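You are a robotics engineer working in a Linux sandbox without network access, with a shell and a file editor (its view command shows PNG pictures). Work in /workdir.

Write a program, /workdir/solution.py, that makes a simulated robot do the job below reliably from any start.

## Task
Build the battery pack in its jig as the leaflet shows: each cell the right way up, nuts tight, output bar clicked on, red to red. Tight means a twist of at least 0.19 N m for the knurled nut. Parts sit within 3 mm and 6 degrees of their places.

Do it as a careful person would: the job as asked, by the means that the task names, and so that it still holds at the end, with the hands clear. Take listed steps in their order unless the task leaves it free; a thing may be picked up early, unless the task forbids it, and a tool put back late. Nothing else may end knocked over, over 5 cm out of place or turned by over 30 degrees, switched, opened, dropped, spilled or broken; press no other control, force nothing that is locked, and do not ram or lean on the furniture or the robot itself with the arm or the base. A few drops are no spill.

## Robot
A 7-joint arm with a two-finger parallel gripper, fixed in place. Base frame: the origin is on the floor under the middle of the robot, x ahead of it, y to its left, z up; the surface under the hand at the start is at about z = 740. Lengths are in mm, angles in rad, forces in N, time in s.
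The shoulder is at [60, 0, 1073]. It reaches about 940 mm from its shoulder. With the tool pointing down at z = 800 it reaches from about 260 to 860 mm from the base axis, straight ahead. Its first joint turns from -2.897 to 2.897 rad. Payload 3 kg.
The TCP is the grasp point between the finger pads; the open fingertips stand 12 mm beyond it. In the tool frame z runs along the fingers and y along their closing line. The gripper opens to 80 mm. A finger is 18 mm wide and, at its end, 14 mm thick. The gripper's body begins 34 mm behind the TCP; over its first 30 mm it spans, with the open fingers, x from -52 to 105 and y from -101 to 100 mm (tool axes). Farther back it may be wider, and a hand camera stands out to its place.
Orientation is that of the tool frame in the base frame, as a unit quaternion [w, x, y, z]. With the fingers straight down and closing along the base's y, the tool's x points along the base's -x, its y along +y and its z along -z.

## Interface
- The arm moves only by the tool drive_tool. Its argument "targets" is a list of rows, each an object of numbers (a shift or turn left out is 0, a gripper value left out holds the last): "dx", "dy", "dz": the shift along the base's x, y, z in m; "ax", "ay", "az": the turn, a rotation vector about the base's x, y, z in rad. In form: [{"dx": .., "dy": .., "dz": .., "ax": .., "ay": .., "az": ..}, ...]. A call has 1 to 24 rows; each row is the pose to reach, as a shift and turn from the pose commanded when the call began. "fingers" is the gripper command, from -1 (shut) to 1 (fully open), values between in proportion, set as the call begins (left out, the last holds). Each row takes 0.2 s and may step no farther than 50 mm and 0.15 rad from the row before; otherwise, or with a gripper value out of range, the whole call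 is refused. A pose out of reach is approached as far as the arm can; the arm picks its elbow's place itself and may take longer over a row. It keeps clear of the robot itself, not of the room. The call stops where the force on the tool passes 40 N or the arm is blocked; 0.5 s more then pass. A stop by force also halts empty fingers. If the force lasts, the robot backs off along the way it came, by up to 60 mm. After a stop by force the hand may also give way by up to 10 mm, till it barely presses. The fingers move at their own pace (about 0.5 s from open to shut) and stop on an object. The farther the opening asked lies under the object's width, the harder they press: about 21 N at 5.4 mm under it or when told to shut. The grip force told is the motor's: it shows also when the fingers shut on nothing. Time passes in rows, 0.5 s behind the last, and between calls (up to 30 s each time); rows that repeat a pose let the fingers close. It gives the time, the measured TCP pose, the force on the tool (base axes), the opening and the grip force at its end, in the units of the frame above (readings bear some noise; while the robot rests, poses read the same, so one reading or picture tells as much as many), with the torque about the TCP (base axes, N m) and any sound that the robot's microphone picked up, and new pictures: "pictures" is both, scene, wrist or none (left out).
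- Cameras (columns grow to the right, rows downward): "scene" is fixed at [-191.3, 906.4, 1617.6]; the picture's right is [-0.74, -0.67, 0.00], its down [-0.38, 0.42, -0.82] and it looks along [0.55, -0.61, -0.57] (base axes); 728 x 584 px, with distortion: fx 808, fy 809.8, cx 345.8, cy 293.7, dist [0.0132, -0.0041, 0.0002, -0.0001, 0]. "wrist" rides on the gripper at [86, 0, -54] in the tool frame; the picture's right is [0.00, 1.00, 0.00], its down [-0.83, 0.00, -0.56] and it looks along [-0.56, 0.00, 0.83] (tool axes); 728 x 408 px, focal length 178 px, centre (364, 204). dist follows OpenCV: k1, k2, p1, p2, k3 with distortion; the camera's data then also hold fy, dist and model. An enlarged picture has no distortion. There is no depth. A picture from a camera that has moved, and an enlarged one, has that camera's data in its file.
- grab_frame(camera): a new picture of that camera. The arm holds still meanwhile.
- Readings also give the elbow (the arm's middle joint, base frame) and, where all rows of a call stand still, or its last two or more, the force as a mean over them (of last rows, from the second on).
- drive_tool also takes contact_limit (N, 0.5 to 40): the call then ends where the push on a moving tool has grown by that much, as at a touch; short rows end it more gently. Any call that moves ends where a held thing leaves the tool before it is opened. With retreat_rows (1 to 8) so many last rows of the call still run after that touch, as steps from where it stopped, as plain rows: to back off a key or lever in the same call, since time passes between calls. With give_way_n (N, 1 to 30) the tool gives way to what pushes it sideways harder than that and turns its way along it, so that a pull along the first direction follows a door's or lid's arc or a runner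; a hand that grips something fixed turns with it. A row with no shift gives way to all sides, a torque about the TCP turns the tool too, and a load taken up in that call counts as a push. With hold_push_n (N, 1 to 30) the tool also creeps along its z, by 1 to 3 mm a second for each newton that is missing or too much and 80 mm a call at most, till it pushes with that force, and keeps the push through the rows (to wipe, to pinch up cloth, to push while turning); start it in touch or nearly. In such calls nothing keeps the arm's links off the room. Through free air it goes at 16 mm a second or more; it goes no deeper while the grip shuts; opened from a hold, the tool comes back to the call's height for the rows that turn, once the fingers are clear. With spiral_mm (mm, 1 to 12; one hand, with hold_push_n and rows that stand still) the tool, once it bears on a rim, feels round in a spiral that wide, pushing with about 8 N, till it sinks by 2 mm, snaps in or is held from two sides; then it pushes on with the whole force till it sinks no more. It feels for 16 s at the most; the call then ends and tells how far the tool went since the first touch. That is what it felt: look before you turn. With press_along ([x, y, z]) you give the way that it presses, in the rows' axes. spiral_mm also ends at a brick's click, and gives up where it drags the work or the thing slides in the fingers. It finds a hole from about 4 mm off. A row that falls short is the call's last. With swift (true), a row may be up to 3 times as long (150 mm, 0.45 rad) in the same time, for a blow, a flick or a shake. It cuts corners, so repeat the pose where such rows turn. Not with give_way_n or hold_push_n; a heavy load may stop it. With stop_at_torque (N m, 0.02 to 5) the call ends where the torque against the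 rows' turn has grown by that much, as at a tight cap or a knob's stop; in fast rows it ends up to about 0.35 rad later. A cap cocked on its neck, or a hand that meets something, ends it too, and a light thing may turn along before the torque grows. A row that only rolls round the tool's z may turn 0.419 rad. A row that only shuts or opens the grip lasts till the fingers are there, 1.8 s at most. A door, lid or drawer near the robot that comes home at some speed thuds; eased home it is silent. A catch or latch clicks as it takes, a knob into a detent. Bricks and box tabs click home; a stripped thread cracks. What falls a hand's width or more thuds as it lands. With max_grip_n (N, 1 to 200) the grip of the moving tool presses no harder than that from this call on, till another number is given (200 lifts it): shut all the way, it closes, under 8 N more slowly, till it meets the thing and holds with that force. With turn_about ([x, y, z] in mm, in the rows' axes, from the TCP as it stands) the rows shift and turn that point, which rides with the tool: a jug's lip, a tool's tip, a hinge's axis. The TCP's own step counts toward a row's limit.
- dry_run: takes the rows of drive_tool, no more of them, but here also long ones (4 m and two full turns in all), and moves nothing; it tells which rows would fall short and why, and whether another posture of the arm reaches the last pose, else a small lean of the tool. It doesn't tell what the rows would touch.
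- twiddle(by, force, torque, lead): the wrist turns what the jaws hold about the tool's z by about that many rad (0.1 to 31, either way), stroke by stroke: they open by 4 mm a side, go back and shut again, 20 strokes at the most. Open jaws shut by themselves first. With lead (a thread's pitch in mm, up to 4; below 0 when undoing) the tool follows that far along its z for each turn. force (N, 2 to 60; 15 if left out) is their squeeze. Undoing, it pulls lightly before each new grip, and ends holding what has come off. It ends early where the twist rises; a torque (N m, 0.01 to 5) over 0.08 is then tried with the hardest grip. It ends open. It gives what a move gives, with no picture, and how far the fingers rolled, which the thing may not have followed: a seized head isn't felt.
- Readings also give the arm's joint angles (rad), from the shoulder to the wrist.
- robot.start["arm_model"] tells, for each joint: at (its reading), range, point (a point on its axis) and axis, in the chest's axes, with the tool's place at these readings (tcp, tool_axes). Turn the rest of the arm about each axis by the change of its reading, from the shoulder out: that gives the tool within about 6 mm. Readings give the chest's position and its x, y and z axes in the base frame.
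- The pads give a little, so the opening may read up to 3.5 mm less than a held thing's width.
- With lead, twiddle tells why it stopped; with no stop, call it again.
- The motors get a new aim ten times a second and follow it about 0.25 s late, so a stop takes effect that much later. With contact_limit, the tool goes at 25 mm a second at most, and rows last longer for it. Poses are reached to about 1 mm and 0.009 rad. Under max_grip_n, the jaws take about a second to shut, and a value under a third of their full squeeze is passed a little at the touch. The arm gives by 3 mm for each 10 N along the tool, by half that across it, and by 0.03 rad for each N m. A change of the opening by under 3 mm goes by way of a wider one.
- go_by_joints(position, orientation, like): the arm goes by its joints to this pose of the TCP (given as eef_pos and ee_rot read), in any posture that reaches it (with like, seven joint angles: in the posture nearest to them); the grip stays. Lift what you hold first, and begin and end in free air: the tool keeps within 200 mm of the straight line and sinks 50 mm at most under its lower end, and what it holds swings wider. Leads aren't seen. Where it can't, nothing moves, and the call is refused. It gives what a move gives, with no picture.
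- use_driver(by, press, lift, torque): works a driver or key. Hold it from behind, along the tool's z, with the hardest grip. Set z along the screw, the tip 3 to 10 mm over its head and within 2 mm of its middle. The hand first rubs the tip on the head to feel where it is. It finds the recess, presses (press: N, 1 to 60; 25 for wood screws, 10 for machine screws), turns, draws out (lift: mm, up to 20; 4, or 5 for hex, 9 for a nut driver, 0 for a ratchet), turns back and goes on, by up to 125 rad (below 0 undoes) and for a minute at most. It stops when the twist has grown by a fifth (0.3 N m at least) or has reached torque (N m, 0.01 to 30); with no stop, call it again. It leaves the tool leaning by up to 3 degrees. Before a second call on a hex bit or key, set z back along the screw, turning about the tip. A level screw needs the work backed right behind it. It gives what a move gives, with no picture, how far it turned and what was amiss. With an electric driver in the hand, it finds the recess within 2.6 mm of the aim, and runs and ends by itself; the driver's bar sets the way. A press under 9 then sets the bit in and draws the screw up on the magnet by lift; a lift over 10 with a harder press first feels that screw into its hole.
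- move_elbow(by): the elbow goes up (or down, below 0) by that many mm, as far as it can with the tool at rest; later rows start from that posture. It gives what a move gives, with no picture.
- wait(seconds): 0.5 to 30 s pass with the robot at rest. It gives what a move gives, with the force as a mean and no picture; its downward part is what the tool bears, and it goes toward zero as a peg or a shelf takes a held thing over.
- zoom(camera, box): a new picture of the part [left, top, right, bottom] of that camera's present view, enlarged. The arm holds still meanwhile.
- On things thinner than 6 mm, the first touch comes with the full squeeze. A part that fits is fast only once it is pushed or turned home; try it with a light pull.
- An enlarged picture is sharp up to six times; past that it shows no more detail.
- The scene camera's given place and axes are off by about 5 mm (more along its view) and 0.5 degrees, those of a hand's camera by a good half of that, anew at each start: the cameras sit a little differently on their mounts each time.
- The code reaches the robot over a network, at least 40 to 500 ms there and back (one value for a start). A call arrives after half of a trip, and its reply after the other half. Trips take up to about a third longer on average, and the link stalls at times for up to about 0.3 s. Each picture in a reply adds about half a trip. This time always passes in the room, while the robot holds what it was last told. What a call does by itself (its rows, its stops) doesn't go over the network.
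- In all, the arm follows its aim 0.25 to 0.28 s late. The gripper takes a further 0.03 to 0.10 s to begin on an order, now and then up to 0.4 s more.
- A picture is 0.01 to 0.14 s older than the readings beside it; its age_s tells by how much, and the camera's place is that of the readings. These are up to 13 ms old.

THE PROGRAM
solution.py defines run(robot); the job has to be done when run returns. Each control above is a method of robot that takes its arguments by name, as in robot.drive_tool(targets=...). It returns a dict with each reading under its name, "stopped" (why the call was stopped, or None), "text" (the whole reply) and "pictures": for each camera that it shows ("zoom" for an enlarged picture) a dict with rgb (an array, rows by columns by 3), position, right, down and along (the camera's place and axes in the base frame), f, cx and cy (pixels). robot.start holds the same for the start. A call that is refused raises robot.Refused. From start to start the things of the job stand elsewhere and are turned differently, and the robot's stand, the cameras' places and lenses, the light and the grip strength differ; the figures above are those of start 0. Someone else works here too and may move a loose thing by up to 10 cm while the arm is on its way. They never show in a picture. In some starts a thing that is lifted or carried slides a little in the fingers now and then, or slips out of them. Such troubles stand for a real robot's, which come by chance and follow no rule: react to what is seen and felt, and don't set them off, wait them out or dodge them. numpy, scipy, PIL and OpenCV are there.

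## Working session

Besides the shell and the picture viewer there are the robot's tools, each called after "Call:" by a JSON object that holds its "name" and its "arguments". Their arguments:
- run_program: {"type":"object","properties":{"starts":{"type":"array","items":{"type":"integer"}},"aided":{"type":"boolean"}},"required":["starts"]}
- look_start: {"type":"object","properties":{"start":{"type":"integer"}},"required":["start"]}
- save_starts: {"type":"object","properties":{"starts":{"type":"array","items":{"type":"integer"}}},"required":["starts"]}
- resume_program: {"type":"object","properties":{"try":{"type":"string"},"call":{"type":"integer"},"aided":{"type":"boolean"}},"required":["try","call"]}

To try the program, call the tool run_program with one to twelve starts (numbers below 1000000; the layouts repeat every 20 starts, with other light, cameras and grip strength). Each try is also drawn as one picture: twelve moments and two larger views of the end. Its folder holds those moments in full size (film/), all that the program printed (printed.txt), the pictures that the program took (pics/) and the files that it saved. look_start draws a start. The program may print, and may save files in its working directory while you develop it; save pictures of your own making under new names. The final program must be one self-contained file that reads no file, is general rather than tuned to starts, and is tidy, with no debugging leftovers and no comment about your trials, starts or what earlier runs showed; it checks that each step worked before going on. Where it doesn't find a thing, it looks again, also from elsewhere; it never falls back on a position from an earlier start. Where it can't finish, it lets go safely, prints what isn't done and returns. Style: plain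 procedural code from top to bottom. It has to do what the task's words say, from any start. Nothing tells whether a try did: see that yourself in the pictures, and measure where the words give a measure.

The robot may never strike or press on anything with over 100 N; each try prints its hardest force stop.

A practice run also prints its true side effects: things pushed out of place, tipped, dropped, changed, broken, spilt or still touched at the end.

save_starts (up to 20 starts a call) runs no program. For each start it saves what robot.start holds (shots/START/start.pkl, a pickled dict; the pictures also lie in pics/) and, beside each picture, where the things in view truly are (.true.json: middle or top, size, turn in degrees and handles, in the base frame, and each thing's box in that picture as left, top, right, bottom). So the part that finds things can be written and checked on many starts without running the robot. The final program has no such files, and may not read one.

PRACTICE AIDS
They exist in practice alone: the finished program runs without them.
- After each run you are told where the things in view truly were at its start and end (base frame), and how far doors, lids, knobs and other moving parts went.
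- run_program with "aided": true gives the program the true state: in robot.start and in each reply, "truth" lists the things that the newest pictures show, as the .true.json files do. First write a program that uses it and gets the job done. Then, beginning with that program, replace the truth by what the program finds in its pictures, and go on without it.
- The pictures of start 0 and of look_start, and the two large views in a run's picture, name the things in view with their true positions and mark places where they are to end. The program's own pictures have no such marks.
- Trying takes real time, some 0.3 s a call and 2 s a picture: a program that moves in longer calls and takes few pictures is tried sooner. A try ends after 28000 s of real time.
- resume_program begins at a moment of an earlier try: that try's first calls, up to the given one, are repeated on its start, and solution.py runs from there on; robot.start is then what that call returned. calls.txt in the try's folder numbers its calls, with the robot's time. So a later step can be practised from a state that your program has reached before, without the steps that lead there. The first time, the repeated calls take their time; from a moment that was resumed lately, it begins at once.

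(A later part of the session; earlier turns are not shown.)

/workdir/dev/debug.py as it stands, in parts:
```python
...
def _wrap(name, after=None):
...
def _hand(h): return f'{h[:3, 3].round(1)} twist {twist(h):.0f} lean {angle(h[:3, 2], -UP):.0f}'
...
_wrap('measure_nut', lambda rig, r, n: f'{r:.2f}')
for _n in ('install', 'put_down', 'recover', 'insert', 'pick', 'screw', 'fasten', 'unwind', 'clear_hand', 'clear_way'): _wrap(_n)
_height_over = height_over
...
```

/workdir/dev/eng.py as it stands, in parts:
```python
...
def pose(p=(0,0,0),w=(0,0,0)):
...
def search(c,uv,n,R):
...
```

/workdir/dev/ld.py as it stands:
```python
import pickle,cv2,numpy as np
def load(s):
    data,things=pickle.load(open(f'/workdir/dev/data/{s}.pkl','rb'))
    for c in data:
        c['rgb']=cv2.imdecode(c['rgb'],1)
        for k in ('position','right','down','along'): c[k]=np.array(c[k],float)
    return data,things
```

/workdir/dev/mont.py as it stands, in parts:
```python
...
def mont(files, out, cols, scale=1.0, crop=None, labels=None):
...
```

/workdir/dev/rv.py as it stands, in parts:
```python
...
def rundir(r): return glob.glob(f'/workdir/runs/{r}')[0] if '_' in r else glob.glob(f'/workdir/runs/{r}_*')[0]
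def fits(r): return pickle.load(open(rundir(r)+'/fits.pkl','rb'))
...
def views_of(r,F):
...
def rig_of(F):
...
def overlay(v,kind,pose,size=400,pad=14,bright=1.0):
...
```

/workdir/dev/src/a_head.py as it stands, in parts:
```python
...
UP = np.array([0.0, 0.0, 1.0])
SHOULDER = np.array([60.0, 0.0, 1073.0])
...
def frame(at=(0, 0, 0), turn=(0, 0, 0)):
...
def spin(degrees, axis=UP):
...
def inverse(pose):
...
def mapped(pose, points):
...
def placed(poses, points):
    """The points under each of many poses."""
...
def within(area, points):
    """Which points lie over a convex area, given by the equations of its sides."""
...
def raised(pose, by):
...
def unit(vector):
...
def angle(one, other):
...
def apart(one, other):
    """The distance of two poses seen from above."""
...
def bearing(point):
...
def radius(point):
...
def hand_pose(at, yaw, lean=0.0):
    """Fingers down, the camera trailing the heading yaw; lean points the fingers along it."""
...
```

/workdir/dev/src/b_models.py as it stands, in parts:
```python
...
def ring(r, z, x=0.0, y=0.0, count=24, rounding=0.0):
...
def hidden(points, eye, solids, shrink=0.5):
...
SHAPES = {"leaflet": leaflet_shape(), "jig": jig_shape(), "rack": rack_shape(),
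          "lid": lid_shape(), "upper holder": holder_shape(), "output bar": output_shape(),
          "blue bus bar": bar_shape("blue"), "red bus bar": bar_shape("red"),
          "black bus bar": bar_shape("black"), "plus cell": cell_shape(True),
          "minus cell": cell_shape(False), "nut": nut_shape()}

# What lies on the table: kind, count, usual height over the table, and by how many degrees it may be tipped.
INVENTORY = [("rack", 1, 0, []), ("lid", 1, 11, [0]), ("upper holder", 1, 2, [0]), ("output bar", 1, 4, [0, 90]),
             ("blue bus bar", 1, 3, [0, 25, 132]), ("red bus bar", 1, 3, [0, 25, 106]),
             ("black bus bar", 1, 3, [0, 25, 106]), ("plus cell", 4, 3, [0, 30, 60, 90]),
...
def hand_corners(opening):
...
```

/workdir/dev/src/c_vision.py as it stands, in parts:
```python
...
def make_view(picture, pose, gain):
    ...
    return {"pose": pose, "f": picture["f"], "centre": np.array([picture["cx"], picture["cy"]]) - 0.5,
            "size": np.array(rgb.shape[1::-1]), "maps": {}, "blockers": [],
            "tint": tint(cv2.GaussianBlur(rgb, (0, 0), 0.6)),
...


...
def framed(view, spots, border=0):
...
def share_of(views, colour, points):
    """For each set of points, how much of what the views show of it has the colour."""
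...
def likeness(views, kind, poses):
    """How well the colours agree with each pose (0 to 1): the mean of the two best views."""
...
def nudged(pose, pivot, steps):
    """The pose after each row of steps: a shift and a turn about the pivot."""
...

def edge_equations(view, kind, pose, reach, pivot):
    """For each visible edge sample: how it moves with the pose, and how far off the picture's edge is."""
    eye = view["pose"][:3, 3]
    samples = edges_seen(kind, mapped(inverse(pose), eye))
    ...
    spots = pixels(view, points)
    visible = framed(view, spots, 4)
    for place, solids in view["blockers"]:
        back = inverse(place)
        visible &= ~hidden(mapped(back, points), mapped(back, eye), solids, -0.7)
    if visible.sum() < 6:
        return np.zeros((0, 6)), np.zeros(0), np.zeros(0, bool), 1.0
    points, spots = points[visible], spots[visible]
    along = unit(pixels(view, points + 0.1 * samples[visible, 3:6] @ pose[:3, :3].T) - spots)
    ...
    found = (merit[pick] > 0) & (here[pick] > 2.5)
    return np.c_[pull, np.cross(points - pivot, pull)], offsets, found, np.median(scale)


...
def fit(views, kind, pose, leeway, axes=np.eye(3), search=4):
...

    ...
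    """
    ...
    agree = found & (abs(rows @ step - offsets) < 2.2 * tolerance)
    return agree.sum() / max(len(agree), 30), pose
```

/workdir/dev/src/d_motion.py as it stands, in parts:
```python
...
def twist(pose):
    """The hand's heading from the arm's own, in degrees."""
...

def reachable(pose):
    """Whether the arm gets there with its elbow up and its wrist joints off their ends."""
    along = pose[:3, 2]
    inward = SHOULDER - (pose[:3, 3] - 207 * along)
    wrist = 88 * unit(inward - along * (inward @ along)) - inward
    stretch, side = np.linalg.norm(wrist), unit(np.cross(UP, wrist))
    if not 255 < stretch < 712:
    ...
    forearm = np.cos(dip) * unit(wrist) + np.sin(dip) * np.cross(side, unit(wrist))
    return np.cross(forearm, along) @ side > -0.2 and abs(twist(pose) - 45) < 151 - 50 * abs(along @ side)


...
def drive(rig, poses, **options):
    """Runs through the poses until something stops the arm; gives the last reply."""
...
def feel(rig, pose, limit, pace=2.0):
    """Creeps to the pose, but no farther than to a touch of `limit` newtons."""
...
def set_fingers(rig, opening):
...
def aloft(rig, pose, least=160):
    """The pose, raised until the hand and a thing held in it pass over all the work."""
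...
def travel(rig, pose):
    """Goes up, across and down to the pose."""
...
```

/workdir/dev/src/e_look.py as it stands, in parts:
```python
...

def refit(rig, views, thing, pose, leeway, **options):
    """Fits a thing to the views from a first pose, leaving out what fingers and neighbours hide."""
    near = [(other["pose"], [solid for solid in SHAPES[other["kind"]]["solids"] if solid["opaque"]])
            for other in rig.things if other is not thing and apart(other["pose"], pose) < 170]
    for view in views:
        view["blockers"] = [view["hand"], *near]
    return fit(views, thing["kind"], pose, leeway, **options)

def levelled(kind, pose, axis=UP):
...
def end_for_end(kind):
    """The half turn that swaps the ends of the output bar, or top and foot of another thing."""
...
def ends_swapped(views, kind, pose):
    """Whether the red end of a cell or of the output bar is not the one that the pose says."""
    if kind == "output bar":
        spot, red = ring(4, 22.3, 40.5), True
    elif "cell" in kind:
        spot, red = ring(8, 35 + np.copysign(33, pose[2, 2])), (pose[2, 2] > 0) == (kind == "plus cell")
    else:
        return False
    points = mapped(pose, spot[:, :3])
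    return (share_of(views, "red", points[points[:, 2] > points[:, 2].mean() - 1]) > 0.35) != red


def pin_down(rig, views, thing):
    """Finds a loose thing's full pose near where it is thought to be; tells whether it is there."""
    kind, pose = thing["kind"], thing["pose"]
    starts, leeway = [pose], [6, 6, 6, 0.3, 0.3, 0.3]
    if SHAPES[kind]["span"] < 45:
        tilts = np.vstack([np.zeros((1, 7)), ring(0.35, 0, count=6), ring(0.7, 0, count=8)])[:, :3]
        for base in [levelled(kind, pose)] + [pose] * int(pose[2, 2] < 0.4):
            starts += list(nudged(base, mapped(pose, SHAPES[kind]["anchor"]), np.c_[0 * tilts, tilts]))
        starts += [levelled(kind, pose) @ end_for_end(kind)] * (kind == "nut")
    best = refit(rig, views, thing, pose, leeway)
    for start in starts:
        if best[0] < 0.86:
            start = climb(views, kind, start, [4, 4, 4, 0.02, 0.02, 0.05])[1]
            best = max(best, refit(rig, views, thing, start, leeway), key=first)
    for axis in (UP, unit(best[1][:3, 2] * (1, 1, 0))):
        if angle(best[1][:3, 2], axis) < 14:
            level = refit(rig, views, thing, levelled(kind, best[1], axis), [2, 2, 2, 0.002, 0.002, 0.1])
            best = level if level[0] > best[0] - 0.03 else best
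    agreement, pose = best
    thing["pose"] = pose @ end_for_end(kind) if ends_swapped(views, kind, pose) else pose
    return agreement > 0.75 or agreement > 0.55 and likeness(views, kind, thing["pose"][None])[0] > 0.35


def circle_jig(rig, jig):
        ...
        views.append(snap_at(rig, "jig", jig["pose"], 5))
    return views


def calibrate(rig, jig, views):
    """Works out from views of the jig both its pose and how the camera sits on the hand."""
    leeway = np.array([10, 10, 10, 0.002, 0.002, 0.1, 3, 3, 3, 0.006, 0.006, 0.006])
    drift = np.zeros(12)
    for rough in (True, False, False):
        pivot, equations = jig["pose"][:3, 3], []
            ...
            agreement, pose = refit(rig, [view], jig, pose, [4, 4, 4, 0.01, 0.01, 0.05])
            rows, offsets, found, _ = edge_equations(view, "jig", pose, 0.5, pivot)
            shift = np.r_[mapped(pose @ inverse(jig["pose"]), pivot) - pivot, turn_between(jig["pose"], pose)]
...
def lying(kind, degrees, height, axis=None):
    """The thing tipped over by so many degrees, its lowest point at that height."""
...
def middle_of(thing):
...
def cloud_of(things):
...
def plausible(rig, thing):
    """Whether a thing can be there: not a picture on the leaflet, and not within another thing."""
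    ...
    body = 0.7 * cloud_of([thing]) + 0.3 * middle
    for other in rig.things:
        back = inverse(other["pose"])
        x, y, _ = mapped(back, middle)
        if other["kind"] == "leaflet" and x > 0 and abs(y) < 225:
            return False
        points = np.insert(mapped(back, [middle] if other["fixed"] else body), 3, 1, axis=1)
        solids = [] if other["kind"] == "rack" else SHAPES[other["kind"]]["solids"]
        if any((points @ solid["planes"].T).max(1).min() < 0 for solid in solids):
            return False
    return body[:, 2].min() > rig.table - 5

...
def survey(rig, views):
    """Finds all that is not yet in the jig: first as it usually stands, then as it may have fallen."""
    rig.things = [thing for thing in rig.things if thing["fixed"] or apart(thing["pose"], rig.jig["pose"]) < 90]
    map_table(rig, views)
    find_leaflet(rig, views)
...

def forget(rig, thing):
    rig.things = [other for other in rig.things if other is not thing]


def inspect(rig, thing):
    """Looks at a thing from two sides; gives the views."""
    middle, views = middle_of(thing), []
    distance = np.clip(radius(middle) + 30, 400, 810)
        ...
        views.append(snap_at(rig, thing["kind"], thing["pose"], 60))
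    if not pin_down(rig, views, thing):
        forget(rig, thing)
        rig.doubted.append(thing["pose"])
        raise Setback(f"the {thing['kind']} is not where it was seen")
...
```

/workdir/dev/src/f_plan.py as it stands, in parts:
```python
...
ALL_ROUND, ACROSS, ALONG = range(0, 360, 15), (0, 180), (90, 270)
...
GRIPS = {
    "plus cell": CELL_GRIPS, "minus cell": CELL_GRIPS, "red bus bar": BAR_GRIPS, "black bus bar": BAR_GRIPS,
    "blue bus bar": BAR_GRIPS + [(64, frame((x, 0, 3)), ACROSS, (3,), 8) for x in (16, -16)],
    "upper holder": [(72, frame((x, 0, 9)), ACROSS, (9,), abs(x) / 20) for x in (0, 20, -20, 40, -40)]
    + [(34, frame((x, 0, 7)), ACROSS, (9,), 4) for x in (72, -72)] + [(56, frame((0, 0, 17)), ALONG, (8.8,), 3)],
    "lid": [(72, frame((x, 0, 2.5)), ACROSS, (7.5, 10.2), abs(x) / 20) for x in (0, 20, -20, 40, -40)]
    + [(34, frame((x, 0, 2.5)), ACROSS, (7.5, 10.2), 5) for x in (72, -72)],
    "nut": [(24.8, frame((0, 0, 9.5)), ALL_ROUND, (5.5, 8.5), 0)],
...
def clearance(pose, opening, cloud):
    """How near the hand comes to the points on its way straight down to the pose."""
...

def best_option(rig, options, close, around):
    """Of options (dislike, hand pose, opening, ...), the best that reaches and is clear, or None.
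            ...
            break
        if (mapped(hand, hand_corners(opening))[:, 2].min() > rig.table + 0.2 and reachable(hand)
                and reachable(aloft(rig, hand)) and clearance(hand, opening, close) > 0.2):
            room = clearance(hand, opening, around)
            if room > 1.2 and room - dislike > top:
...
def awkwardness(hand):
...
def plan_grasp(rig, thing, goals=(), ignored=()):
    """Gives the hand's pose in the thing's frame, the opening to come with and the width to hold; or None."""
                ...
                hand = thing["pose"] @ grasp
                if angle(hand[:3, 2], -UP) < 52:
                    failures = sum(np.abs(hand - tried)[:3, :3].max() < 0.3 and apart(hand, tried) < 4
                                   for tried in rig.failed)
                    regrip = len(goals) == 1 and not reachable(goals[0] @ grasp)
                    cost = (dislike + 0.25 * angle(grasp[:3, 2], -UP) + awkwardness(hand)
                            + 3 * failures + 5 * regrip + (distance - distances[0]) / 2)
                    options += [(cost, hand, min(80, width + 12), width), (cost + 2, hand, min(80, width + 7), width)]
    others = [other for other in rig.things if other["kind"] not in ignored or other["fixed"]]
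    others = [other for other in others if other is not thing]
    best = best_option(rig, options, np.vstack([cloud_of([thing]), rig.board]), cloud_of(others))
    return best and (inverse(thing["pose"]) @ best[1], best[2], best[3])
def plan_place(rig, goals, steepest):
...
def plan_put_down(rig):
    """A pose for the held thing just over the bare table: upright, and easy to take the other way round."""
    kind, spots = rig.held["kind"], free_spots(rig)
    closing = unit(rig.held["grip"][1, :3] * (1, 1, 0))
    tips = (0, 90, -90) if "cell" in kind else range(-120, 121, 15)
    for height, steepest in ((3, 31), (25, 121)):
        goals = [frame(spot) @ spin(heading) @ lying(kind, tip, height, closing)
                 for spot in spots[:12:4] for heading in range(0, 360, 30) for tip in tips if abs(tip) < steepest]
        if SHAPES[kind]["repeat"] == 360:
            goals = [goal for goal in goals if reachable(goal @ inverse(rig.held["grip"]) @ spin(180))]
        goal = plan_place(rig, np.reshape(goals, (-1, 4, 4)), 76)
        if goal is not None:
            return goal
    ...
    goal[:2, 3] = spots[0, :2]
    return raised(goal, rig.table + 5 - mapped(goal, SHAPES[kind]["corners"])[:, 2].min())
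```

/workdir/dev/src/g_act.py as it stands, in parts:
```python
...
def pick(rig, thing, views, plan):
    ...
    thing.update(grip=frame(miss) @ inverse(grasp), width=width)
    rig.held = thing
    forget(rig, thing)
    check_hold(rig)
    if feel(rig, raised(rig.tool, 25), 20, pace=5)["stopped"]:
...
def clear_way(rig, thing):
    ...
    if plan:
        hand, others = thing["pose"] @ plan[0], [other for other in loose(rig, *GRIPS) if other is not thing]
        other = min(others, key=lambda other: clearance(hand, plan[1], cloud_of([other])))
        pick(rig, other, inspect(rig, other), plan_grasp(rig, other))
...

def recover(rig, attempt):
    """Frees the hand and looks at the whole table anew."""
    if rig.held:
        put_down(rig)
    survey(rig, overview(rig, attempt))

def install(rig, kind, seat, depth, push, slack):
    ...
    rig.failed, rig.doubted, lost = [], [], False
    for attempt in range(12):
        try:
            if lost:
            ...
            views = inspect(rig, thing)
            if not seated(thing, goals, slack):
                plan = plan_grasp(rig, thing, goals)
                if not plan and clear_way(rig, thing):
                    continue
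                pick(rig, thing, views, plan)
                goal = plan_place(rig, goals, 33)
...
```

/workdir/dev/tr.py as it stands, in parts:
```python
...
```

```bash
cd /workdir; export OMP_NUM_THREADS=1; lg(){ awk -F'[][ ]' -v a=$2 -v b=$3 '/^\[/ && $2>=a && $2<=b' runs/$1/log.txt; }; for a in "022_start6 1660 1690" "022_start4 1548 1580" "022_start2 866 940"; do echo "== $a"; lg $a | grep -E "pin_down ->|seated|DROP|snap|click|sound|height|fit look_back" | cut -c1-260; done; echo; tail -42 runs/020_start7/log.txt | grep -v -E "fit look_in|settled|^ " | cut -c1-250; lg 022_start9 797 830 | grep -o -E "DROP.*|output bar \[[^;]*" | head; cat dev/t_pin2.py
```

```text
== 022_start6 1660 1690
[1666 3822s] DROP output bar [570. 120. 856.] from jig [  0.   0. 116.]
[1669 3826s]   height 5.85 off [-0.01  0.42]
[1670 3828s]     . drive 4 {'hold_push_n': 16, 'spiral_mm': 3, 'press_along': [0, 0, -1]} [569.9, 119.5, 855.1] F [-0.4, 0.2, 1.4] gap 25.8 the tool went since the first touch: [-0.1, -0.1, -0.8]|heard: snap|stops so far: 1, the hardest at 40 N|stopped in row 
[1670 3828s]   height 4.65 off [-0.01  0.22]
[1680 3842s]     . drive 14 {'contact_limit': 16} [569.6, 119.4, 855.0] F [-1.3, -1.2, 0.2] gap 25.8 heard: snap|stops so far: 1, the hardest at 40 N|stopped in row 14: the force on the tool changed by as much as was asked; the commanded pose now lies on the r
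[1680 3842s]   height 0.36 off [-0.27 -0.09]
[1680 3842s]   height 0.36 off [-0.27 -0.09]
[1685 3848s]   fit look_back [1685] output bar 0.99 moved [-0.   0.2 -0.2] [ 0.1 -0.   0.1] [569.4 119.3 832. ] tilt 0.3 yaw 90.0 err [-0.6 -0.8 -0.5] true tilt 0 yaw -90.0
[1685 3848s]   seated True [-0.3  0.1  0.2]
== 022_start4 1548 1580
[1550 3552s] DROP output bar [618. 120. 884.] from jig [ -1.  -1. 145.]
[1571 3594s] pin_down -> (np.True_, '[619.9 119.8 833.3] tilt 0.0 yaw 89.7 err [-0.1  0.8 -0.2] true tilt 0 yaw -90.0') (0.1s)
[1571 3594s]   seated True [ 0.6 -0.5  1.4]
== 022_start2 866 940
[869 1827s] DROP output bar [619.  69. 868.] from jig [ -2.  -1. 129.]
[890 1868s] pin_down -> (np.True_, '[ 475.7 -116.1  752.7] tilt 90.0 yaw -101.5 err [ 0.9 -0.  -0.3] true tilt 90 yaw 79.0') (0.0s)
[890 1868s]   seated False [-144.9 -185.8  -79.2]
[914 1918s] pin_down -> (np.True_, '[458.5  58.5 739.6] tilt 0.0 yaw 31.6 err [ 0.5 -0.5 -0.9] true tilt 0 yaw -148.0') (0.2s)
[914 1918s]   seated False [-162.1  -11.2  -92.3]
[932 1949s]     . drive 14 {'contact_limit': 14} [619.7, 70.6, 850.5] F [-1.1, -0.1, 0.7] gap 25.5 heard: snap|stopped in row 14: the force on the tool changed by as much as was asked; the commanded pose now lies on the row's line, as far along as the tool got
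[932 1949s]   height 0.45 off [-0.21  0.34]
[932 1949s]   height 0.45 off [-0.21  0.34]
[937 1956s]   fit look_back [937] output bar 0.99 moved [ 0.3  0.1 -0.4] [0.1 0.1 0.1] [620.7  70.2 832. ] tilt 0.3 yaw 89.8 err [ 0.6  0.1 -0.5] true tilt 0 yaw -90.0
[937 1956s]   seated True [0.1 0.5 0. ]

[563 1353s]     . drive 21 {} [645.6, -28.6, 803.6] F [0.1, 0.8, 0.6] gap 37.9 
[564 1353s]   fit pick [564] output bar 0.94 moved [-0.   0.1  0.2] [0.5 0.3 0. ] [644.5 -28.2 745.8] tilt 0.6 yaw 93.1 err [ 0.6 -0.3  0.3] true tilt 0 yaw -87.0
[564 1353s]   fit pick [560, 562, 564] output bar 0.91 moved [ 0.1  0.1 -0. ] [ 0.3 -0.1  0. ] [644.6 -28.3 745.6] tilt 0.3 yaw 93.1 err [ 0.6 -0.3  0.1] true tilt 0 yaw -87.0
[565 1355s]     . drive 4 {'fingers': -0.050000000000000044} [645.6, -28.7, 803.7] F [-0.2, -0.4, 0.5] gap 37.9 
[566 1358s]     . drive 9 {'contact_limit': 5} [644.6, -26.8, 766.7] F [0.6, 0.1, -0.3] gap 37.9 
[567 1359s]     . drive 2 {} [644.8, -29.5, 764.5] F [-0.6, -0.8, -0.1] gap 37.9 
[568 1360s]     . drive 2 {} [644.8, -27.2, 764.5] F [0.1, 0.7, -0.5] gap 37.9 
[569 1361s]     . drive 2 {} [644.2, -28.6, 764.5] F [-1.0, 0.7, -0.4] gap 37.9 
[570 1362s]     . drive 4 {'fingers': -1.0} [644.2, -28.5, 764.5] F [1.1, -0.6, -0.1] gap 25.8 
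[571 1364s]     . drive 7 {'contact_limit': 20} [643.9, -30.3, 790.7] F [-0.9, 0.3, 0.4] gap 25.8 
[571 1364s] plan_place 33
[571 1364s] plan_place -> [620.3 169.1 851. ] twist 73 lean 0 (0.0s)
[571 1364s] insert 16 14 1.5
[572 1368s]     . drive 13 {} [620.2, 170.4, 899.7] F [-0.7, -0.2, -0.4] gap 25.8 
[572 1368s] look_in_hand
[573 1368s] look_in_hand -> (np.True_, array([-0.82, -0.13, 18.28]), 1) (1.6s)
[574 1369s]     . drive 2 {} [620.0, 168.9, 900.5] F [-0.5, 0.0, 0.4] gap 25.8 
[575 1372s]     . drive 8 {'contact_limit': 5} [620.4, 166.5, 869.7] F [0.8, 0.2, 0.2] gap 25.8 
[576 1373s]     . drive 2 {} [620.1, 169.4, 869.3] F [-0.4, 0.0, -0.6] gap 25.8 
[577 1374s]     . drive 2 {} [619.1, 167.7, 869.0] F [-0.3, -0.6, -0.4] gap 25.8 
[578 1375s]     . drive 2 {} [620.1, 168.9, 870.2] F [0.0, 0.1, -0.5] gap 25.8 
[579 1376s]     . drive 2 {} [620.2, 168.9, 869.0] F [-0.2, -0.6, -0.1] gap 25.8 
[580 1379s]     . drive 14 {'contact_limit': 14} [619.8, 168.8, 850.7] F [-0.9, 0.1, 2.0] gap 25.8 heard: snap|stopped in row 14: the force on the tool changed by as much as was asked; the commanded pose now lies on the row's line, as far along as th
[580 1379s]   height 0.30 off [-0.34  0.39]
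[580 1379s]   height 0.30 off [-0.34  0.39]
[581 1381s]     . drive 4 {'fingers': -0.17500000000000004} [619.8, 168.8, 850.8] F [0.8, 0.4, 0.0] gap 33.0 
[582 1383s]     . drive 7 {'contact_limit': 10} [620.5, 168.3, 875.5] F [-0.1, -0.5, 0.1] gap 33.0 
[582 1383s] look_back output bar
[583 1384s]     . drive 2 {} [621.2, 168.5, 898.5] F [-0.8, 0.9, 0.6] gap 33.0 
[584 1386s]     . drive 4 {'fingers': 1.0} [621.2, 168.5, 898.4] F [-0.1, -0.3, -0.4] gap 79.7 
[585 1386s]   fit look_back [585] output bar 0.91 moved [ 0.   0.3 -0.8] [ 0.4  0.  -0.1] [620.  169.9 831.6] tilt 0.8 yaw 89.9 err [ 0.1 -0.3 -0.9] true tilt 0 yaw -90.0
[585 1386s] look_back -> True (3.6s)
[585 1386s]   seated True [-0.3  0.7 -0.5]
[585 1386s] clear_hand
[586 1388s]     . drive 6 {} [620.3, 166.8, 1000.9] F [1.7, 0.3, 1.2] gap 79.7 
DROP output bar [570.  70. 881.] from jig [  0.  -0. 141.]
import sys,time; sys.path.insert(0,'/workdir/dev')
from rv import *
for r in sys.argv[2:]:
    L=open(rundir(r)+'/log.txt').read(); seen=set(); out=[]
    for F in fits(r):
        key=tuple(v['n'] for v in F['views'])
        if F['who']!='pin_down' or key in seen or not re.search(sys.argv[1],F['kind']): continue
        seen.add(key); W=views_of(r,F); th=dict(kind=F['kind'],pose=F['start'],fixed=False); rig=rig_of(F)
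        m=re.search(r'fit pin_down \[%d, %d\].* err \[([^\]]*)\] true tilt (\S+)'%key,L); c=mapped(F['pose'],SHAPES[F['kind']]['middle'])-np.array(m[1].split(),float)
        ok=pin_down(rig,W,th); a=refit(rig,W,th,th['pose'],[1e-3]*6,search=.5)[0]; e=middle_of(th)-c
        out.append(f"{key[1]} {F['kind'][:4]}{'' if ok else ' FAIL'} a{a*100:.0f} e{np.hypot(*e[:2]):.1f}/{e[2]:.1f} t{angle(th['pose'][:3,2],UP):.0f}/{m[2]}")
    print(r,'; '.join(out))
```

```bash
cd /workdir; cp -r dev/src dev/src_022; cat dev/sub.py; cat > /tmp/ed1.py <<'E'
import sys; sys.path.insert(0,'/workdir/dev')
from sub import sub
sub('c_vision.py',
('''def edge_equations(view, kind, pose, reach, pivot):
    """For each visible edge sample: how it moves with the pose, and how far off the picture's edge is."""
''','''def unblocked(points, eye, blockers):
    clear = np.ones(len(points), bool)
    for place, solids in blockers:
        back = inverse(place)
        clear &= ~hidden(mapped(back, points), mapped(back, eye), solids, -0.7)
    return clear


def edge_equations(view, kind, pose, reach, pivot):
    """For each visible edge sample: how it moves with the pose, how far off the picture's edge is and
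    whether there is one. Also the picture's scale, and how many samples would show but for other things.
    """
'''),
('''    visible = framed(view, spots, 4)
    for place, solids in view["blockers"]:
        back = inverse(place)
        visible &= ~hidden(mapped(back, points), mapped(back, eye), solids, -0.7)
    if visible.sum() < 6:
        return np.zeros((0, 6)), np.zeros(0), np.zeros(0, bool), 1.0
''','''    due = framed(view, spots, 4) & unblocked(points, eye, [view["hand"]])
    visible = due & unblocked(points, eye, view["neighbours"])
    if visible.sum() < 6:
        return np.zeros((0, 6)), np.zeros(0), np.zeros(0, bool), 1.0, due.sum()
'''),
('offsets, found, np.median(scale)\n','offsets, found, np.median(scale), due.sum()\n'),
('max(len(agree), 30), pose','max(len(agree), 0.7 * sum(part[4] for part in parts), 30), pose'),
('"maps": {}, "blockers": [],','"maps": {},'),
)
sub('e_look.py',
('view["blockers"] = [view["hand"], *near]','view["neighbours"] = near'),
('rows, offsets, found, _ = edge','rows, offsets, found, *_ = edge'),
('''    if kind == "output bar":
        spot, red = ring(4, 22.3, 40.5), True
    elif "cell" in kind:
        spot, red = ring(8, 35 + np.copysign(33, pose[2, 2])), (pose[2, 2] > 0) == (kind == "plus cell")
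    else:
        return False
    points = mapped(pose, spot[:, :3])
    return (share_of(views, "red", points[points[:, 2] > points[:, 2].mean() - 1]) > 0.35) != red
''','''    if kind not in RED_ENDS:
        return False
    ends = placed(np.array([pose, pose @ end_for_end(kind)]), RED_ENDS[kind][:, :3])
    heights = ends[..., 2].mean(1)
    here, there = np.where(heights < heights.max() - 45, 0.25, share_of(views, "red", ends))
    return there > here
'''),
('''    starts, leeway = [pose], [6, 6, 6, 0.3, 0.3, 0.3]
    if SHAPES[kind]["span"] < 45:
        tilts = np.vstack([np.zeros((1, 7)), ring(0.35, 0, count=6), ring(0.7, 0, count=8)])[:, :3]
        for base in [levelled(kind, pose)] + [pose] * int(pose[2, 2] < 0.4):
            starts += list(nudged(base, mapped(pose, SHAPES[kind]["anchor"]), np.c_[0 * tilts, tilts]))
        starts += [levelled(kind, pose) @ end_for_end(kind)] * (kind == "nut")
    best = refit(rig, views, thing, pose, leeway)
    for start in starts:
''','''    leeway = [6, 6, 6, 0.3, 0.3, 0.3]
    best = refit(rig, views, thing, pose, leeway)
    for start in variants(kind, pose):
'''),
('''def pin_down(rig, views, thing):
''','''def variants(kind, pose):
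    """Poses that are easily taken for this one in pictures from afar."""
    if SHAPES[kind]["span"] > 45:
        return [pose @ frame((x, 0, 0)) for x in (0, 27, -27)]
    level, pivot = levelled(kind, pose), mapped(pose, SHAPES[kind]["anchor"])
    tilts = [ring(0, 0, count=1), ring(0.35, 0, count=6), ring(0.7, 0, count=8)]
    tilts = np.vstack(tilts + [ring(1.57, 0, count=12)] * (kind == "nut"))[:, :3]
    bases = [level] + [pose] * int(pose[2, 2] < 0.4)
    turned = [other for base in bases for other in nudged(base, pivot, np.c_[0 * tilts, tilts])]
    return [pose, *turned] + [level @ end_for_end(kind)] * (kind == "nut")


def pin_down(rig, views, thing):
'''),
('''    for axis in (UP, unit(best[1][:3, 2] * (1, 1, 0))):
''','''    if ends_swapped(views, kind, best[1]):
        best = refit(rig, views, thing, best[1] @ end_for_end(kind), leeway)
    for axis in (UP, unit(best[1][:3, 2] * (1, 1, 0))):
'''),
('''    agreement, pose = best
    thing["pose"] = pose @ end_for_end(kind) if ends_swapped(views, kind, pose) else pose
    return agreement > 0.75 or agreement > 0.55 and likeness(views, kind, thing["pose"][None])[0] > 0.35
''','''    agreement, thing["pose"] = best
    colours = likeness(views, kind, best[1][None])[0]
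    return (agreement > 0.75 or agreement > 0.55 and colours > 0.35) and plausible(rig, thing)
'''),
('''    for other in rig.things:
        back = inverse(other["pose"])
''','''    for other in besides(rig, thing):
        back = inverse(other["pose"])
'''),
('''        points = np.insert(mapped(back, [middle] if other["fixed"] else body), 3, 1, axis=1)
        solids = [] if other["kind"] == "rack" else SHAPES[other["kind"]]["solids"]
        if any((points @ solid["planes"].T).max(1).min() < 0 for solid in solids):
            return False
''','''        points = np.insert(mapped(back, body), 3, 1, axis=1)
        inside = [(points @ solid["planes"].T).max(1) < 0 for solid in SHAPES[other["kind"]]["solids"]]
        if np.any(inside, axis=0).mean() > (0.3 if other["fixed"] or other["kind"] == "rack" else 0):
            return False
'''),
('''            for other in rig.things if other is not thing and apart(other["pose"], pose) < 170]
''','''            for other in besides(rig, thing) if apart(other["pose"], pose) < 170]
'''),
('''def refit(rig,''','''def besides(rig, thing):
    return [other for other in rig.things if other is not thing]


def refit(rig,'''),
('''    rig.things = [thing for thing in rig.things if thing["fixed"] or apart(thing["pose"], rig.jig["pose"]) < 90]
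''',''),
('''def forget(rig, thing):
    rig.things = [other for other in rig.things if other is not thing]


def inspect(rig, thing):
    """Looks at a thing from two sides; gives the views."""
''','''def two_views(rig, thing):
    """Close pictures of a thing from its left and its right."""
'''),
('''    if not pin_down(rig, views, thing):
        forget(rig, thing)
''','''    return views


def inspect(rig, thing):
    """Makes sure of a thing's pose; gives the views that show it."""
    views = two_views(rig, thing)
    if not pin_down(rig, views, thing):
'''),
)
sub('b_models.py',
('''

# What lies on the table''','''

# Spots at the red end of the things that have one.
RED_ENDS = {"output bar": ring(4, 22.3, 40.5), "plus cell": np.vstack([ring(8, z) for z in (65, 68, 71)]),
            "minus cell": np.vstack([ring(8, z) for z in (5, 2, -1)])}

# What lies on the table'''))
sub('d_motion.py',
('''def reachable(pose):
    """Whether the arm gets there with its elbow up and its wrist joints off their ends."""
    along = pose[:3, 2]
    inward = SHOULDER - (pose[:3, 3] - 207 * along)
    wrist = 88 * unit(inward - along * (inward @ along)) - inward
''','''def wrist_of(pose):
    """Where the forearm ends when the hand has this pose."""
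    along, flange = pose[:3, 2], mapped(pose, (0, 0, -207))
    return flange + 88 * unit(SHOULDER - flange - along * ((SHOULDER - flange) @ along))


def reachable(pose):
    """Whether the arm gets there with its elbow up and its wrist joints off their ends."""
    along, wrist = pose[:3, 2], wrist_of(pose) - SHOULDER
'''),
('''    return np.cross(forearm, along) @ side > -0.2 and abs(twist(pose) - 45) < 151 - 50 * abs(along @ side)
''','''    bend, aside = np.cross(forearm, along) @ side, abs(along @ side)
    return bend > 1.1 * aside - 0.15 and abs(twist(pose) - 45) < 151 - 50 * aside
'''))
sub('f_plan.py',
('''for x in (72, -72)] + [(56, frame((0, 0, 17)), ALONG, (8.8,), 3)],
''','''for x in (72, -72, 86, -86)]
    + [(56, frame((0, 0, 17)), ALONG, (8.8,), 3)],
'''),
('[(34, frame((x, 0, 7)), ACROSS, (9,), 4) for','[(34, frame((x, 0, 7)), ACROSS, (9,), abs(x) / 2 - 32) for'),
('''(7.5, 10.2), 5) for x in (72, -72)],''','''(7.5, 10.2), abs(x) / 2 - 31) for x in (72, -72, 86, -86)],'''),
('''def best_option(''','''def arm_is_clear(rig, hand, opening, cloud):
    """Whether the hand stays off the table, and the wrist well above it and the points."""
    wrist = wrist_of(hand)
    below = cloud[np.linalg.norm(cloud[:, :2] - wrist[:2], axis=1) < 110]
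    return (mapped(hand, hand_corners(opening))[:, 2].min() > rig.table + 0.2
            and wrist[2] > below[:, 2].max(initial=rig.table) + 75)


def best_option('''),
('''        if (mapped(hand, hand_corners(opening))[:, 2].min() > rig.table + 0.2 and reachable(hand)
                and reachable(aloft(rig, hand)) and clearance(hand, opening, close) > 0.2):
''','''        if (reachable(hand) and arm_is_clear(rig, hand, opening, around) and reachable(aloft(rig, hand))
                and clearance(hand, opening, close) > 0.2):
'''),
('''                if angle(hand[:3, 2], -UP) < 52:
                    failures = sum(np.abs(hand - tried)[:3, :3].max() < 0.3 and apart(hand, tried) < 4
                                   for tried in rig.failed)
''','''                failures = sum(apart(hand, tried) < 9 and abs(hand[:3, 1] @ tried[:3, 1]) > 0.9 for tried in rig.failed)
                if angle(hand[:3, 2], -UP) < 52 and failures < 2:
'''),
('+ 3 * failures','+ 4 * failures'),
('''    others = [other for other in rig.things if other["kind"] not in ignored or other["fixed"]]
    others = [other for other in others if other is not thing]
''','''    others = [other for other in besides(rig, thing) if other["kind"] not in ignored or other["fixed"]]
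'''),
('''    """A pose for the held thing just over the bare table: upright, and easy to take the other way round."""
''','''    """A pose for the held thing just over the bare table, where it is easy to take anew.

    It is upright if the grip allows, or else lies with its top away from the robot.
    """
'''),
('''    for height, steepest in ((3, 31), (25, 121)):
        goals = [frame(spot) @ spin(heading) @ lying(kind, tip, height, closing)
                 for spot in spots[:12:4] for heading in range(0, 360, 30) for tip in tips if abs(tip) < steepest]
        if SHAPES[kind]["repeat"] == 360:
            goals = [goal for goal in goals if reachable(goal @ inverse(rig.held["grip"]) @ spin(180))]
        goal = plan_place(rig, np.reshape(goals, (-1, 4, 4)), 76)
''','''    for height, steepest in ((3, 31), (20, 31), (3, 121)):
        goals = [frame(spot) @ spin(heading) @ lying(kind, tip, height, closing)
                 for spot in spots[:24:4] for heading in range(0, 360, 30) for tip in tips if abs(tip) < steepest]
        goals = [goal for goal in goals
                 if goal[2, 2] > 0.8 or angle(unit(goal[:2, 2]), unit(goal[:2, 3] - SHOULDER[:2])) < 20]
        if SHAPES[kind]["repeat"] == 360:
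            goals = [goal for goal in goals if reachable(goal @ inverse(rig.held["grip"]) @ spin(180))]
        goal = plan_place(rig, np.reshape(goals, (-1, 4, 4)), 52)
'''),
('''    return raised(goal, rig.table + 5 - mapped(goal, SHAPES[kind]["corners"])[:, 2].min())
''','''    return raised(goal, rig.table + 5 - mapped(goal, SHAPES[kind]["corners"])[:, 2].min())


def plan_nudge(rig, thing):
    """Gives a pose where the shut fingers are about to bear on the thing, and a shift into the open; or None."""
    cloud, middle, around = cloud_of([thing]), middle_of(thing), cloud_of(besides(rig, thing))
    cloud = cloud[np.argsort(-cloud[:, 2])]
    tops, options = cloud[np.unique(np.round(cloud[:, :2] / 8), axis=0, return_index=True)[1]], []
    for point, (lean, heading) in product(tops, [(0, 0), (0, 90), (15, 0), (28, 180), (37, 180)]):
        hand = hand_pose(point, bearing(point), lean) @ spin(heading)
        tips = mapped(hand, hand_corners(0)[:16])
        hand[:3, 3] += point + 3 * UP - tips[tips[:, 2] < tips[:, 2].min() + 0.5].mean(0)
        options.append((np.linalg.norm(point - middle) / 8 + awkwardness(hand), hand, 0))
    best, taken = best_option(rig, options, cloud, around), cKDTree(np.vstack([around, rig.board]))
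    shifts = ring(50, 0, count=12)[:, :3]
    costs = [abs(radius(middle + shift) - 550) / 8 + 50 * (not within(rig.area, (middle + 2 * shift)[None])[0])
             + sum(20 * np.mean(taken.query(cloud + share * shift)[0] < 12) for share in (0.3, 1)) for shift in shifts]
    return best and (best[1], shifts[np.argmin(costs)])
'''))
sub('g_act.py',
('''    rig.held = thing
    forget(rig, thing)
''','''    rig.held, rig.things = thing, besides(rig, thing)
'''),
('''        hand, others = thing["pose"] @ plan[0], [other for other in loose(rig, *GRIPS) if other is not thing]
''','''        hand, others = thing["pose"] @ plan[0], [other for other in loose(rig, *GRIPS) if other is not thing]
'''),
('''def recover(rig, attempt):
    """Frees the hand and looks at the whole table anew."""
    if rig.held:
        put_down(rig)
''','''def nudge(rig, thing):
    """Slides a thing that the fingers cannot get round a little way into the open."""
    plan = plan_nudge(rig, thing)
    if plan:
        hand, shift = plan
        set_fingers(rig, 0)
        travel(rig, raised(hand, 25))
        if feel(rig, raised(hand, -10), 3, pace=3)["stopped"]:
            drive(rig, [raised(rig.tool, -2.5)] * 2)
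            feel(rig, frame(shift) @ rig.tool, 15, pace=4)
        feel(rig, raised(rig.tool, 25), 15, pace=5)


def recover(rig, attempt, kind, seat):
    """Frees the hand and looks anew: at the seat, onto which a lost part may have fallen, and at the table."""
    if rig.held:
        put_down(rig)
    rig.things = [thing for thing in rig.things if thing["fixed"]]
    guess = {"kind": kind, "pose": seat, "fixed": False}
    if pin_down(rig, two_views(rig, guess), guess):
        rig.things.append(guess)
'''),
('range(12):\n        try','range(16):\n        try'),
('recover(rig, attempt)\n            lost','recover(rig, attempt, kind, goals[0])\n            lost'),
('''            if not seated(thing, goals, slack):
                plan = plan_grasp(rig, thing, goals)
                if not plan and clear_way(rig, thing):
                    continue
''','''            if not seated(thing, goals, slack) or kind == "output bar":
                plan = plan_grasp(rig, thing, goals)
                if not plan and clear_way(rig, thing):
                    continue
                if not plan:
                    nudge(rig, thing)
'''),
('recover(rig, attempt)\n    raise','recover(rig, attempt, "nut", nut["pose"])\n    raise'),
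)
E
python3 /tmp/ed1.py; sed -i "s/'clear_hand', 'clear_way')/'clear_hand', 'clear_way', 'nudge')/" dev/debug.py; cat >> dev/debug.py <<'E'
_wrap('plan_nudge', lambda rig, r, t: r and (_hand(r[0]), r[1]))
E
dev/make.sh; grep -n "forget" -r dev/src dev/*.py
```

```text
def sub(p,*pairs):
    p='/workdir/dev/'+(p if p in('debug.py',) else 'src/'+p); s=open(p).read()
    for a,b in pairs:
        assert s.count(a)==1,(p,a,s.count(a)); s=s.replace(a,b)
    open(p,'w').write(s)
1525 solution.py
dev/t_plan.py:27:            o=min([x for x in loose(R,*GRIPS) if x is not th],key=lambda o:clearance(th['pose']@p[0],p[1],cloud_of([o]))); at=o['pose'][:3,3].copy(); g,_,w=plan_grasp(R,o); o.update(grip=inverse(g),width=w); R.held=o; forget(R,o); R.tool=o['pose']@g; o['pose']=plan_put_down(R); R.things.append(o); R.held=None; return f'CLEAR {o["kind"]} {at.round()} to {o["pose"][:3,3].round()}',th,True
dev/t_plan.py:30:    th.update(grip=inverse(g),width=w); R.held=th; forget(R,th); R.tool=raised(h,25)
```

```bash
cd /workdir; export OMP_NUM_THREADS=1; python3 - <<'E'
import sys; sys.path.insert(0,'/workdir/dev')
from sub import sub
sub('e_look.py',('> (0.3 if other["fixed"] or other["kind"] == "rack" else 0):','> 0.3:'))
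E
sed -i 's/forget(R,o)/R.things=besides(R,o)/; s/forget(R,th)/R.things=besides(R,th)/' dev/t_plan.py
cat > dev/t_pin3.py <<'E'
import sys,time; sys.path.insert(0,'/workdir/dev')
from rv import *
# args: run:call ... or run (all); re-runs pin_down on the recorded views
for spec in sys.argv[1:]:
    r,*ns=spec.split(':'); L=open(rundir(r)+'/log.txt').read(); seen=set(); out=[]; n=0; low=[]
    for F in fits(r):
        key=tuple(v['n'] for v in F['views'])
        if F['who']!='pin_down' or key in seen or ns and str(key[1]) not in ns: continue
        seen.add(key); W=views_of(r,F); th=dict(kind=F['kind'],pose=F['start'],fixed=False); rig=rig_of(F)
        m=re.search(r'fit pin_down \[%d, %d\].* err \[([^\]]*)\] true tilt (\S+)'%key,L); c=mapped(F['pose'],SHAPES[F['kind']]['middle'])-np.array(m[1].split(),float)
        ok=pin_down(rig,W,th); a=refit(rig,W,th,th['pose'],[1e-3]*6,search=.5)[0]; e=middle_of(th)-c; lk=likeness(W,th['kind'],th['pose'][None])[0]
        tilt=angle(th['pose'][:3,2],UP); tt=float(m[2]); tt=180-tt if 'minus' in F['kind'] else tt; n+=1; low.append((round(float(lk),2),F['kind'][:4]))
        if ns or not ok or np.linalg.norm(e)>2.5 or abs(tilt-tt)>4: out.append(f"{key[1]} {F['kind'][:5]}{'' if ok else ' FAIL'} a{a*100:.0f} c{lk*100:.0f} e{np.hypot(*e[:2]):.1f}/{e[2]:.1f} t{tilt:.0f}/{tt:.0f}")
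    print(r,n,'; '.join(out),'| low',sorted(low)[:2],flush=True)
E
(python3 dev/t_pin3.py 020_start{1,7,10,11,13,17} > /tmp/o1.txt 2>&1 &) ; python3 dev/t_pin3.py 022_start2:413:442:890:914 022_start4:345:365:386:404:424:445:469:490:715:992 022_start6:184 022_start9:619:635:880 022_start12:150:168:188:301:319 022_start15:83:734:756:776; sleep 20; cat /tmp/o1.txt
```

```text
022_start2 4 413 upper a97 c89 e0.8/0.3 t0/0; 442 upper a90 c85 e0.4/0.3 t0/0; 890 outpu a88 c78 e0.9/-0.3 t90/90; 914 outpu a93 c77 e0.7/-0.9 t0/0 | low [(0.77, 'outp'), (0.78, 'outp')]
022_start4 10 345 minus FAIL a49 c80 e3.7/0.5 t90/90; 365 minus a59 c82 e3.5/-0.3 t90/90; 386 minus a83 c74 e0.2/0.2 t179/180; 404 minus a81 c81 e0.8/-0.3 t90/90; 424 minus a87 c81 e0.5/-0.7 t90/90; 445 minus a91 c99 e0.9/-0.4 t90/90; 469 minus a78 c82 e0.6/-0.4 t90/90; 490 minus a88 c87 e1.2/0.9 t0/0; 715 lid a96 c98 e0.9/0.8 t20/20; 992 nut FAIL a57 c0 e51.9/-67.7 t79/0 | low [(0.0, 'nut'), (0.74, 'minu')]
022_start6 1 184 minus a84 c88 e1.9/0.6 t14/15 | low [(0.88, 'minu')]
022_start9 1 619 nut FAIL a44 c0 e72.9/-84.9 t97/0 | low [(0.0, 'nut')]
022_start12 5 150 plus  FAIL a20 c38 e1.5/-23.7 t141/0; 168 plus  FAIL a0 c79 e0.7/0.7 t2/0; 188 plus  FAIL a13 c79 e1.2/0.9 t1/0; 301 minus FAIL a49 c48 e15.0/-2.4 t99/180; 319 minus FAIL a54 c52 e14.9/-1.0 t90/180 | low [(0.38, 'plus'), (0.48, 'minu')]
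022_start15 4 83 plus  a89 c82 e0.9/0.8 t113/113; 734 nut a60 c93 e4.5/-2.6 t33/90; 756 nut a61 c88 e4.5/-2.4 t33/90; 776 nut a60 c77 e3.9/-3.1 t0/90 | low [(0.77, 'nut'), (0.82, 'plus')]
020_start1 17  | low [(0.67, 'plus'), (0.68, 'plus')]
020_start7 19  | low [(0.64, 'plus'), (0.67, 'plus')]
020_start10 21  | low [(0.69, 'minu'), (0.7, 'plus')]
020_start11 17 292 blue  a76 c86 e0.7/4.6 t9/7 | low [(0.65, 'plus'), (0.66, 'plus')]
020_start13 16  | low [(0.66, 'plus'), (0.69, 'nut')]
020_start17 18  | low [(0.62, 'nut'), (0.79, 'minu')]
```

```bash
cd /workdir; export OMP_NUM_THREADS=1; grep -E "^\[292 .*pin_down ->" runs/020_start11/log.txt; cat > /tmp/t.py <<'E'
import sys,time; sys.path.insert(0,'/workdir/dev')
from rv import *
ims=[];lab=[]
for r,n in (('022_start4',345),('022_start4',365),('022_start15',734)):
    F=[F for F in fits(r) if F['who']=='pin_down' and F['views'][1]['n']==n][0]
    W=views_of(r,F); th=dict(kind=F['kind'],pose=F['start'],fixed=False); rig=rig_of(F)
    if th['kind']=='nut':
        res=[]
        for h in range(0,360,15):
            P=spin(h)@spin(90,(0,1,0)); P[:3,3]=np.array([578,-20,758.5])-P[:3,:3]@SHAPES['nut']['middle']
            res.append((*refit(rig,W,th,P,[6,6,6,.3,.3,.3]),h))
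        print([(h,round(float(a),2)) for a,p,h in res]); th['pose']=max(res,key=first)[1]; print(th['pose'],middle_of(th),likeness(W,'nut',th['pose'][None]))
    else: pin_down(rig,W,th)
    for v in W: ims.append(overlay(v,th['kind'],th['pose'],330)); lab.append(str(v['n']))
mont(ims,'/tmp/a.png',3,1.0,labels=lab)
E
python3 /tmp/t.py
```

```text
[292 617s] pin_down -> (np.True_, '[444.5  -4.2 748.3] tilt 8.7 yaw 6.6 err [-0.3  0.7  4.6] true tilt 7 yaw 7.0') (0.5s)
[(0, 0.55), (15, 0.41), (30, 0.41), (45, 0.4), (60, 0.39), (75, 0.44), (90, 0.55), (105, 0.56), (120, 0.45), (135, 0.45), (150, 0.39), (165, 0.45), (180, 0.65), (195, 0.53), (210, 0.49), (225, 0.45), (240, 0.48), (255, 0.46), (270, 0.54), (285, 0.48), (300, 0.46), (315, 0.4), (330, 0.47), (345, 0.4)]
[[  0.17  -0.01  -0.98 587.55]
 [ -0.    -1.     0.01 -21.43]
 [ -0.98   0.    -0.17 756.86]
 [  0.     0.     0.     1.  ]] [580.16 -21.35 755.55] [0.]
```

View /tmp/a.png

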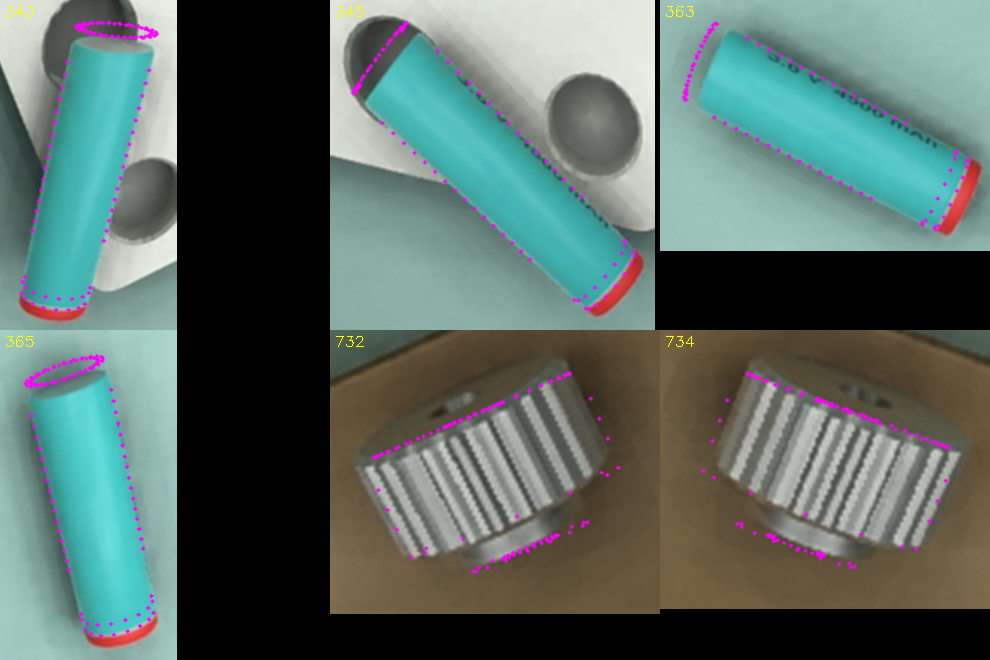

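```bash
cd /workdir; export OMP_NUM_THREADS=1; cat > /tmp/t.py <<'E'
import sys,time; sys.path.insert(0,'/workdir/dev')
from rv import *
ims=[];lab=[]
r,n='022_start15',734
F=[F for F in fits(r) if F['who']=='pin_down' and F['views'][1]['n']==n][0]
L=open(rundir(r)+'/log.txt').read()
m=re.search(r'fit pin_down \[732, 734\].* err \[([^\]]*)\] true tilt (\S+)',L); c=mapped(F['pose'],SHAPES[F['kind']]['middle'])-np.array(m[1].split(),float); print(c, middle_of(dict(kind='nut',pose=F['start'])),angle(F['start'][:3,2],UP))
W=views_of(r,F); th=dict(kind=F['kind'],pose=F['start'],fixed=False); rig=rig_of(F)
for d in ((0,0,0),(-.5,-.5,.5),(2,0,0),(0,2,0),(0,0,-3),(-3,0,0)):
  for lw in ([6,6,6,.3,.3,.3],[4,4,2,.01,.01,.3]):
    res=[]
    for h in range(150,211,15):
        P=spin(h)@spin(90,(0,1,0)); P[:3,3]=c+d-P[:3,:3]@SHAPES['nut']['middle']
        res.append((*refit(rig,W,th,P,lw),h))
    print(d,lw[3],[(h,round(float(a),2),round(float(np.linalg.norm(mapped(p,SHAPES['nut']['middle'])-c)),1)) for a,p,h in res])
P=spin(180)@spin(90,(0,1,0)); P[:3,3]=c-P[:3,:3]@SHAPES['nut']['middle']
a,p=refit(rig,W,th,P,[1,1,1,.01,.01,.05],search=1); print(a,mapped(p,SHAPES['nut']['middle'])-c)
for v in W: ims.append(overlay(v,'nut',p,400)); lab.append(str(v['n']))
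mont(ims,'/tmp/a.png',3,1.0,labels=lab)
E
python3 /tmp/t.py
```

```text
[578.   -20.   759.02] [572.41 -21.44 756.57] 46.92228452449572
(0, 0, 0) 0.3 [(150, 0.4, 1.5), (165, 0.42, 3.6), (180, 0.65, 4.2), (195, 0.55, 2.1), (210, 0.43, 0.6)]
(0, 0, 0) 0.01 [(150, 0.43, 1.7), (165, 0.61, 1.7), (180, 0.48, 3.4), (195, 0.55, 1.3), (210, 0.46, 1.2)]
(-0.5, -0.5, 0.5) 0.3 [(150, 0.45, 2.0), (165, 0.63, 1.8), (180, 0.76, 1.1), (195, 0.54, 1.7), (210, 0.44, 0.2)]
(-0.5, -0.5, 0.5) 0.01 [(150, 0.44, 1.7), (165, 0.64, 1.4), (180, 0.69, 1.3), (195, 0.57, 1.6), (210, 0.41, 0.1)]
(2, 0, 0) 0.3 [(150, 0.45, 3.0), (165, 0.61, 2.6), (180, 0.65, 4.2), (195, 0.64, 4.2), (210, 0.36, 2.7)]
(2, 0, 0) 0.01 [(150, 0.45, 2.5), (165, 0.48, 2.9), (180, 0.56, 2.6), (195, 0.46, 2.5), (210, 0.39, 3.1)]
(0, 2, 0) 0.3 [(150, 0.49, 1.4), (165, 0.4, 2.9), (180, 0.6, 2.7), (195, 0.59, 2.7), (210, 0.46, 2.1)]
(0, 2, 0) 0.01 [(150, 0.39, 0.2), (165, 0.38, 2.4), (180, 0.47, 1.9), (195, 0.45, 1.9), (210, 0.43, 1.8)]
(0, 0, -3) 0.3 [(150, 0.4, 4.3), (165, 0.64, 1.8), (180, 0.72, 2.3), (195, 0.52, 2.9), (210, 0.46, 5.4)]
(0, 0, -3) 0.01 [(150, 0.47, 4.4), (165, 0.66, 2.0), (180, 0.5, 3.9), (195, 0.52, 3.6), (210, 0.42, 4.7)]
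(-3, 0, 0) 0.3 [(150, 0.44, 4.7), (165, 0.44, 4.6), (180, 0.43, 3.6), (195, 0.46, 2.9), (210, 0.38, 2.5)]
(-3, 0, 0) 0.01 [(150, 0.37, 3.1), (165, 0.41, 3.6), (180, 0.74, 1.0), (195, 0.46, 1.7), (210, 0.4, 2.3)]
0.6896551724137931 [-0.36 -0.84  0.28]
```

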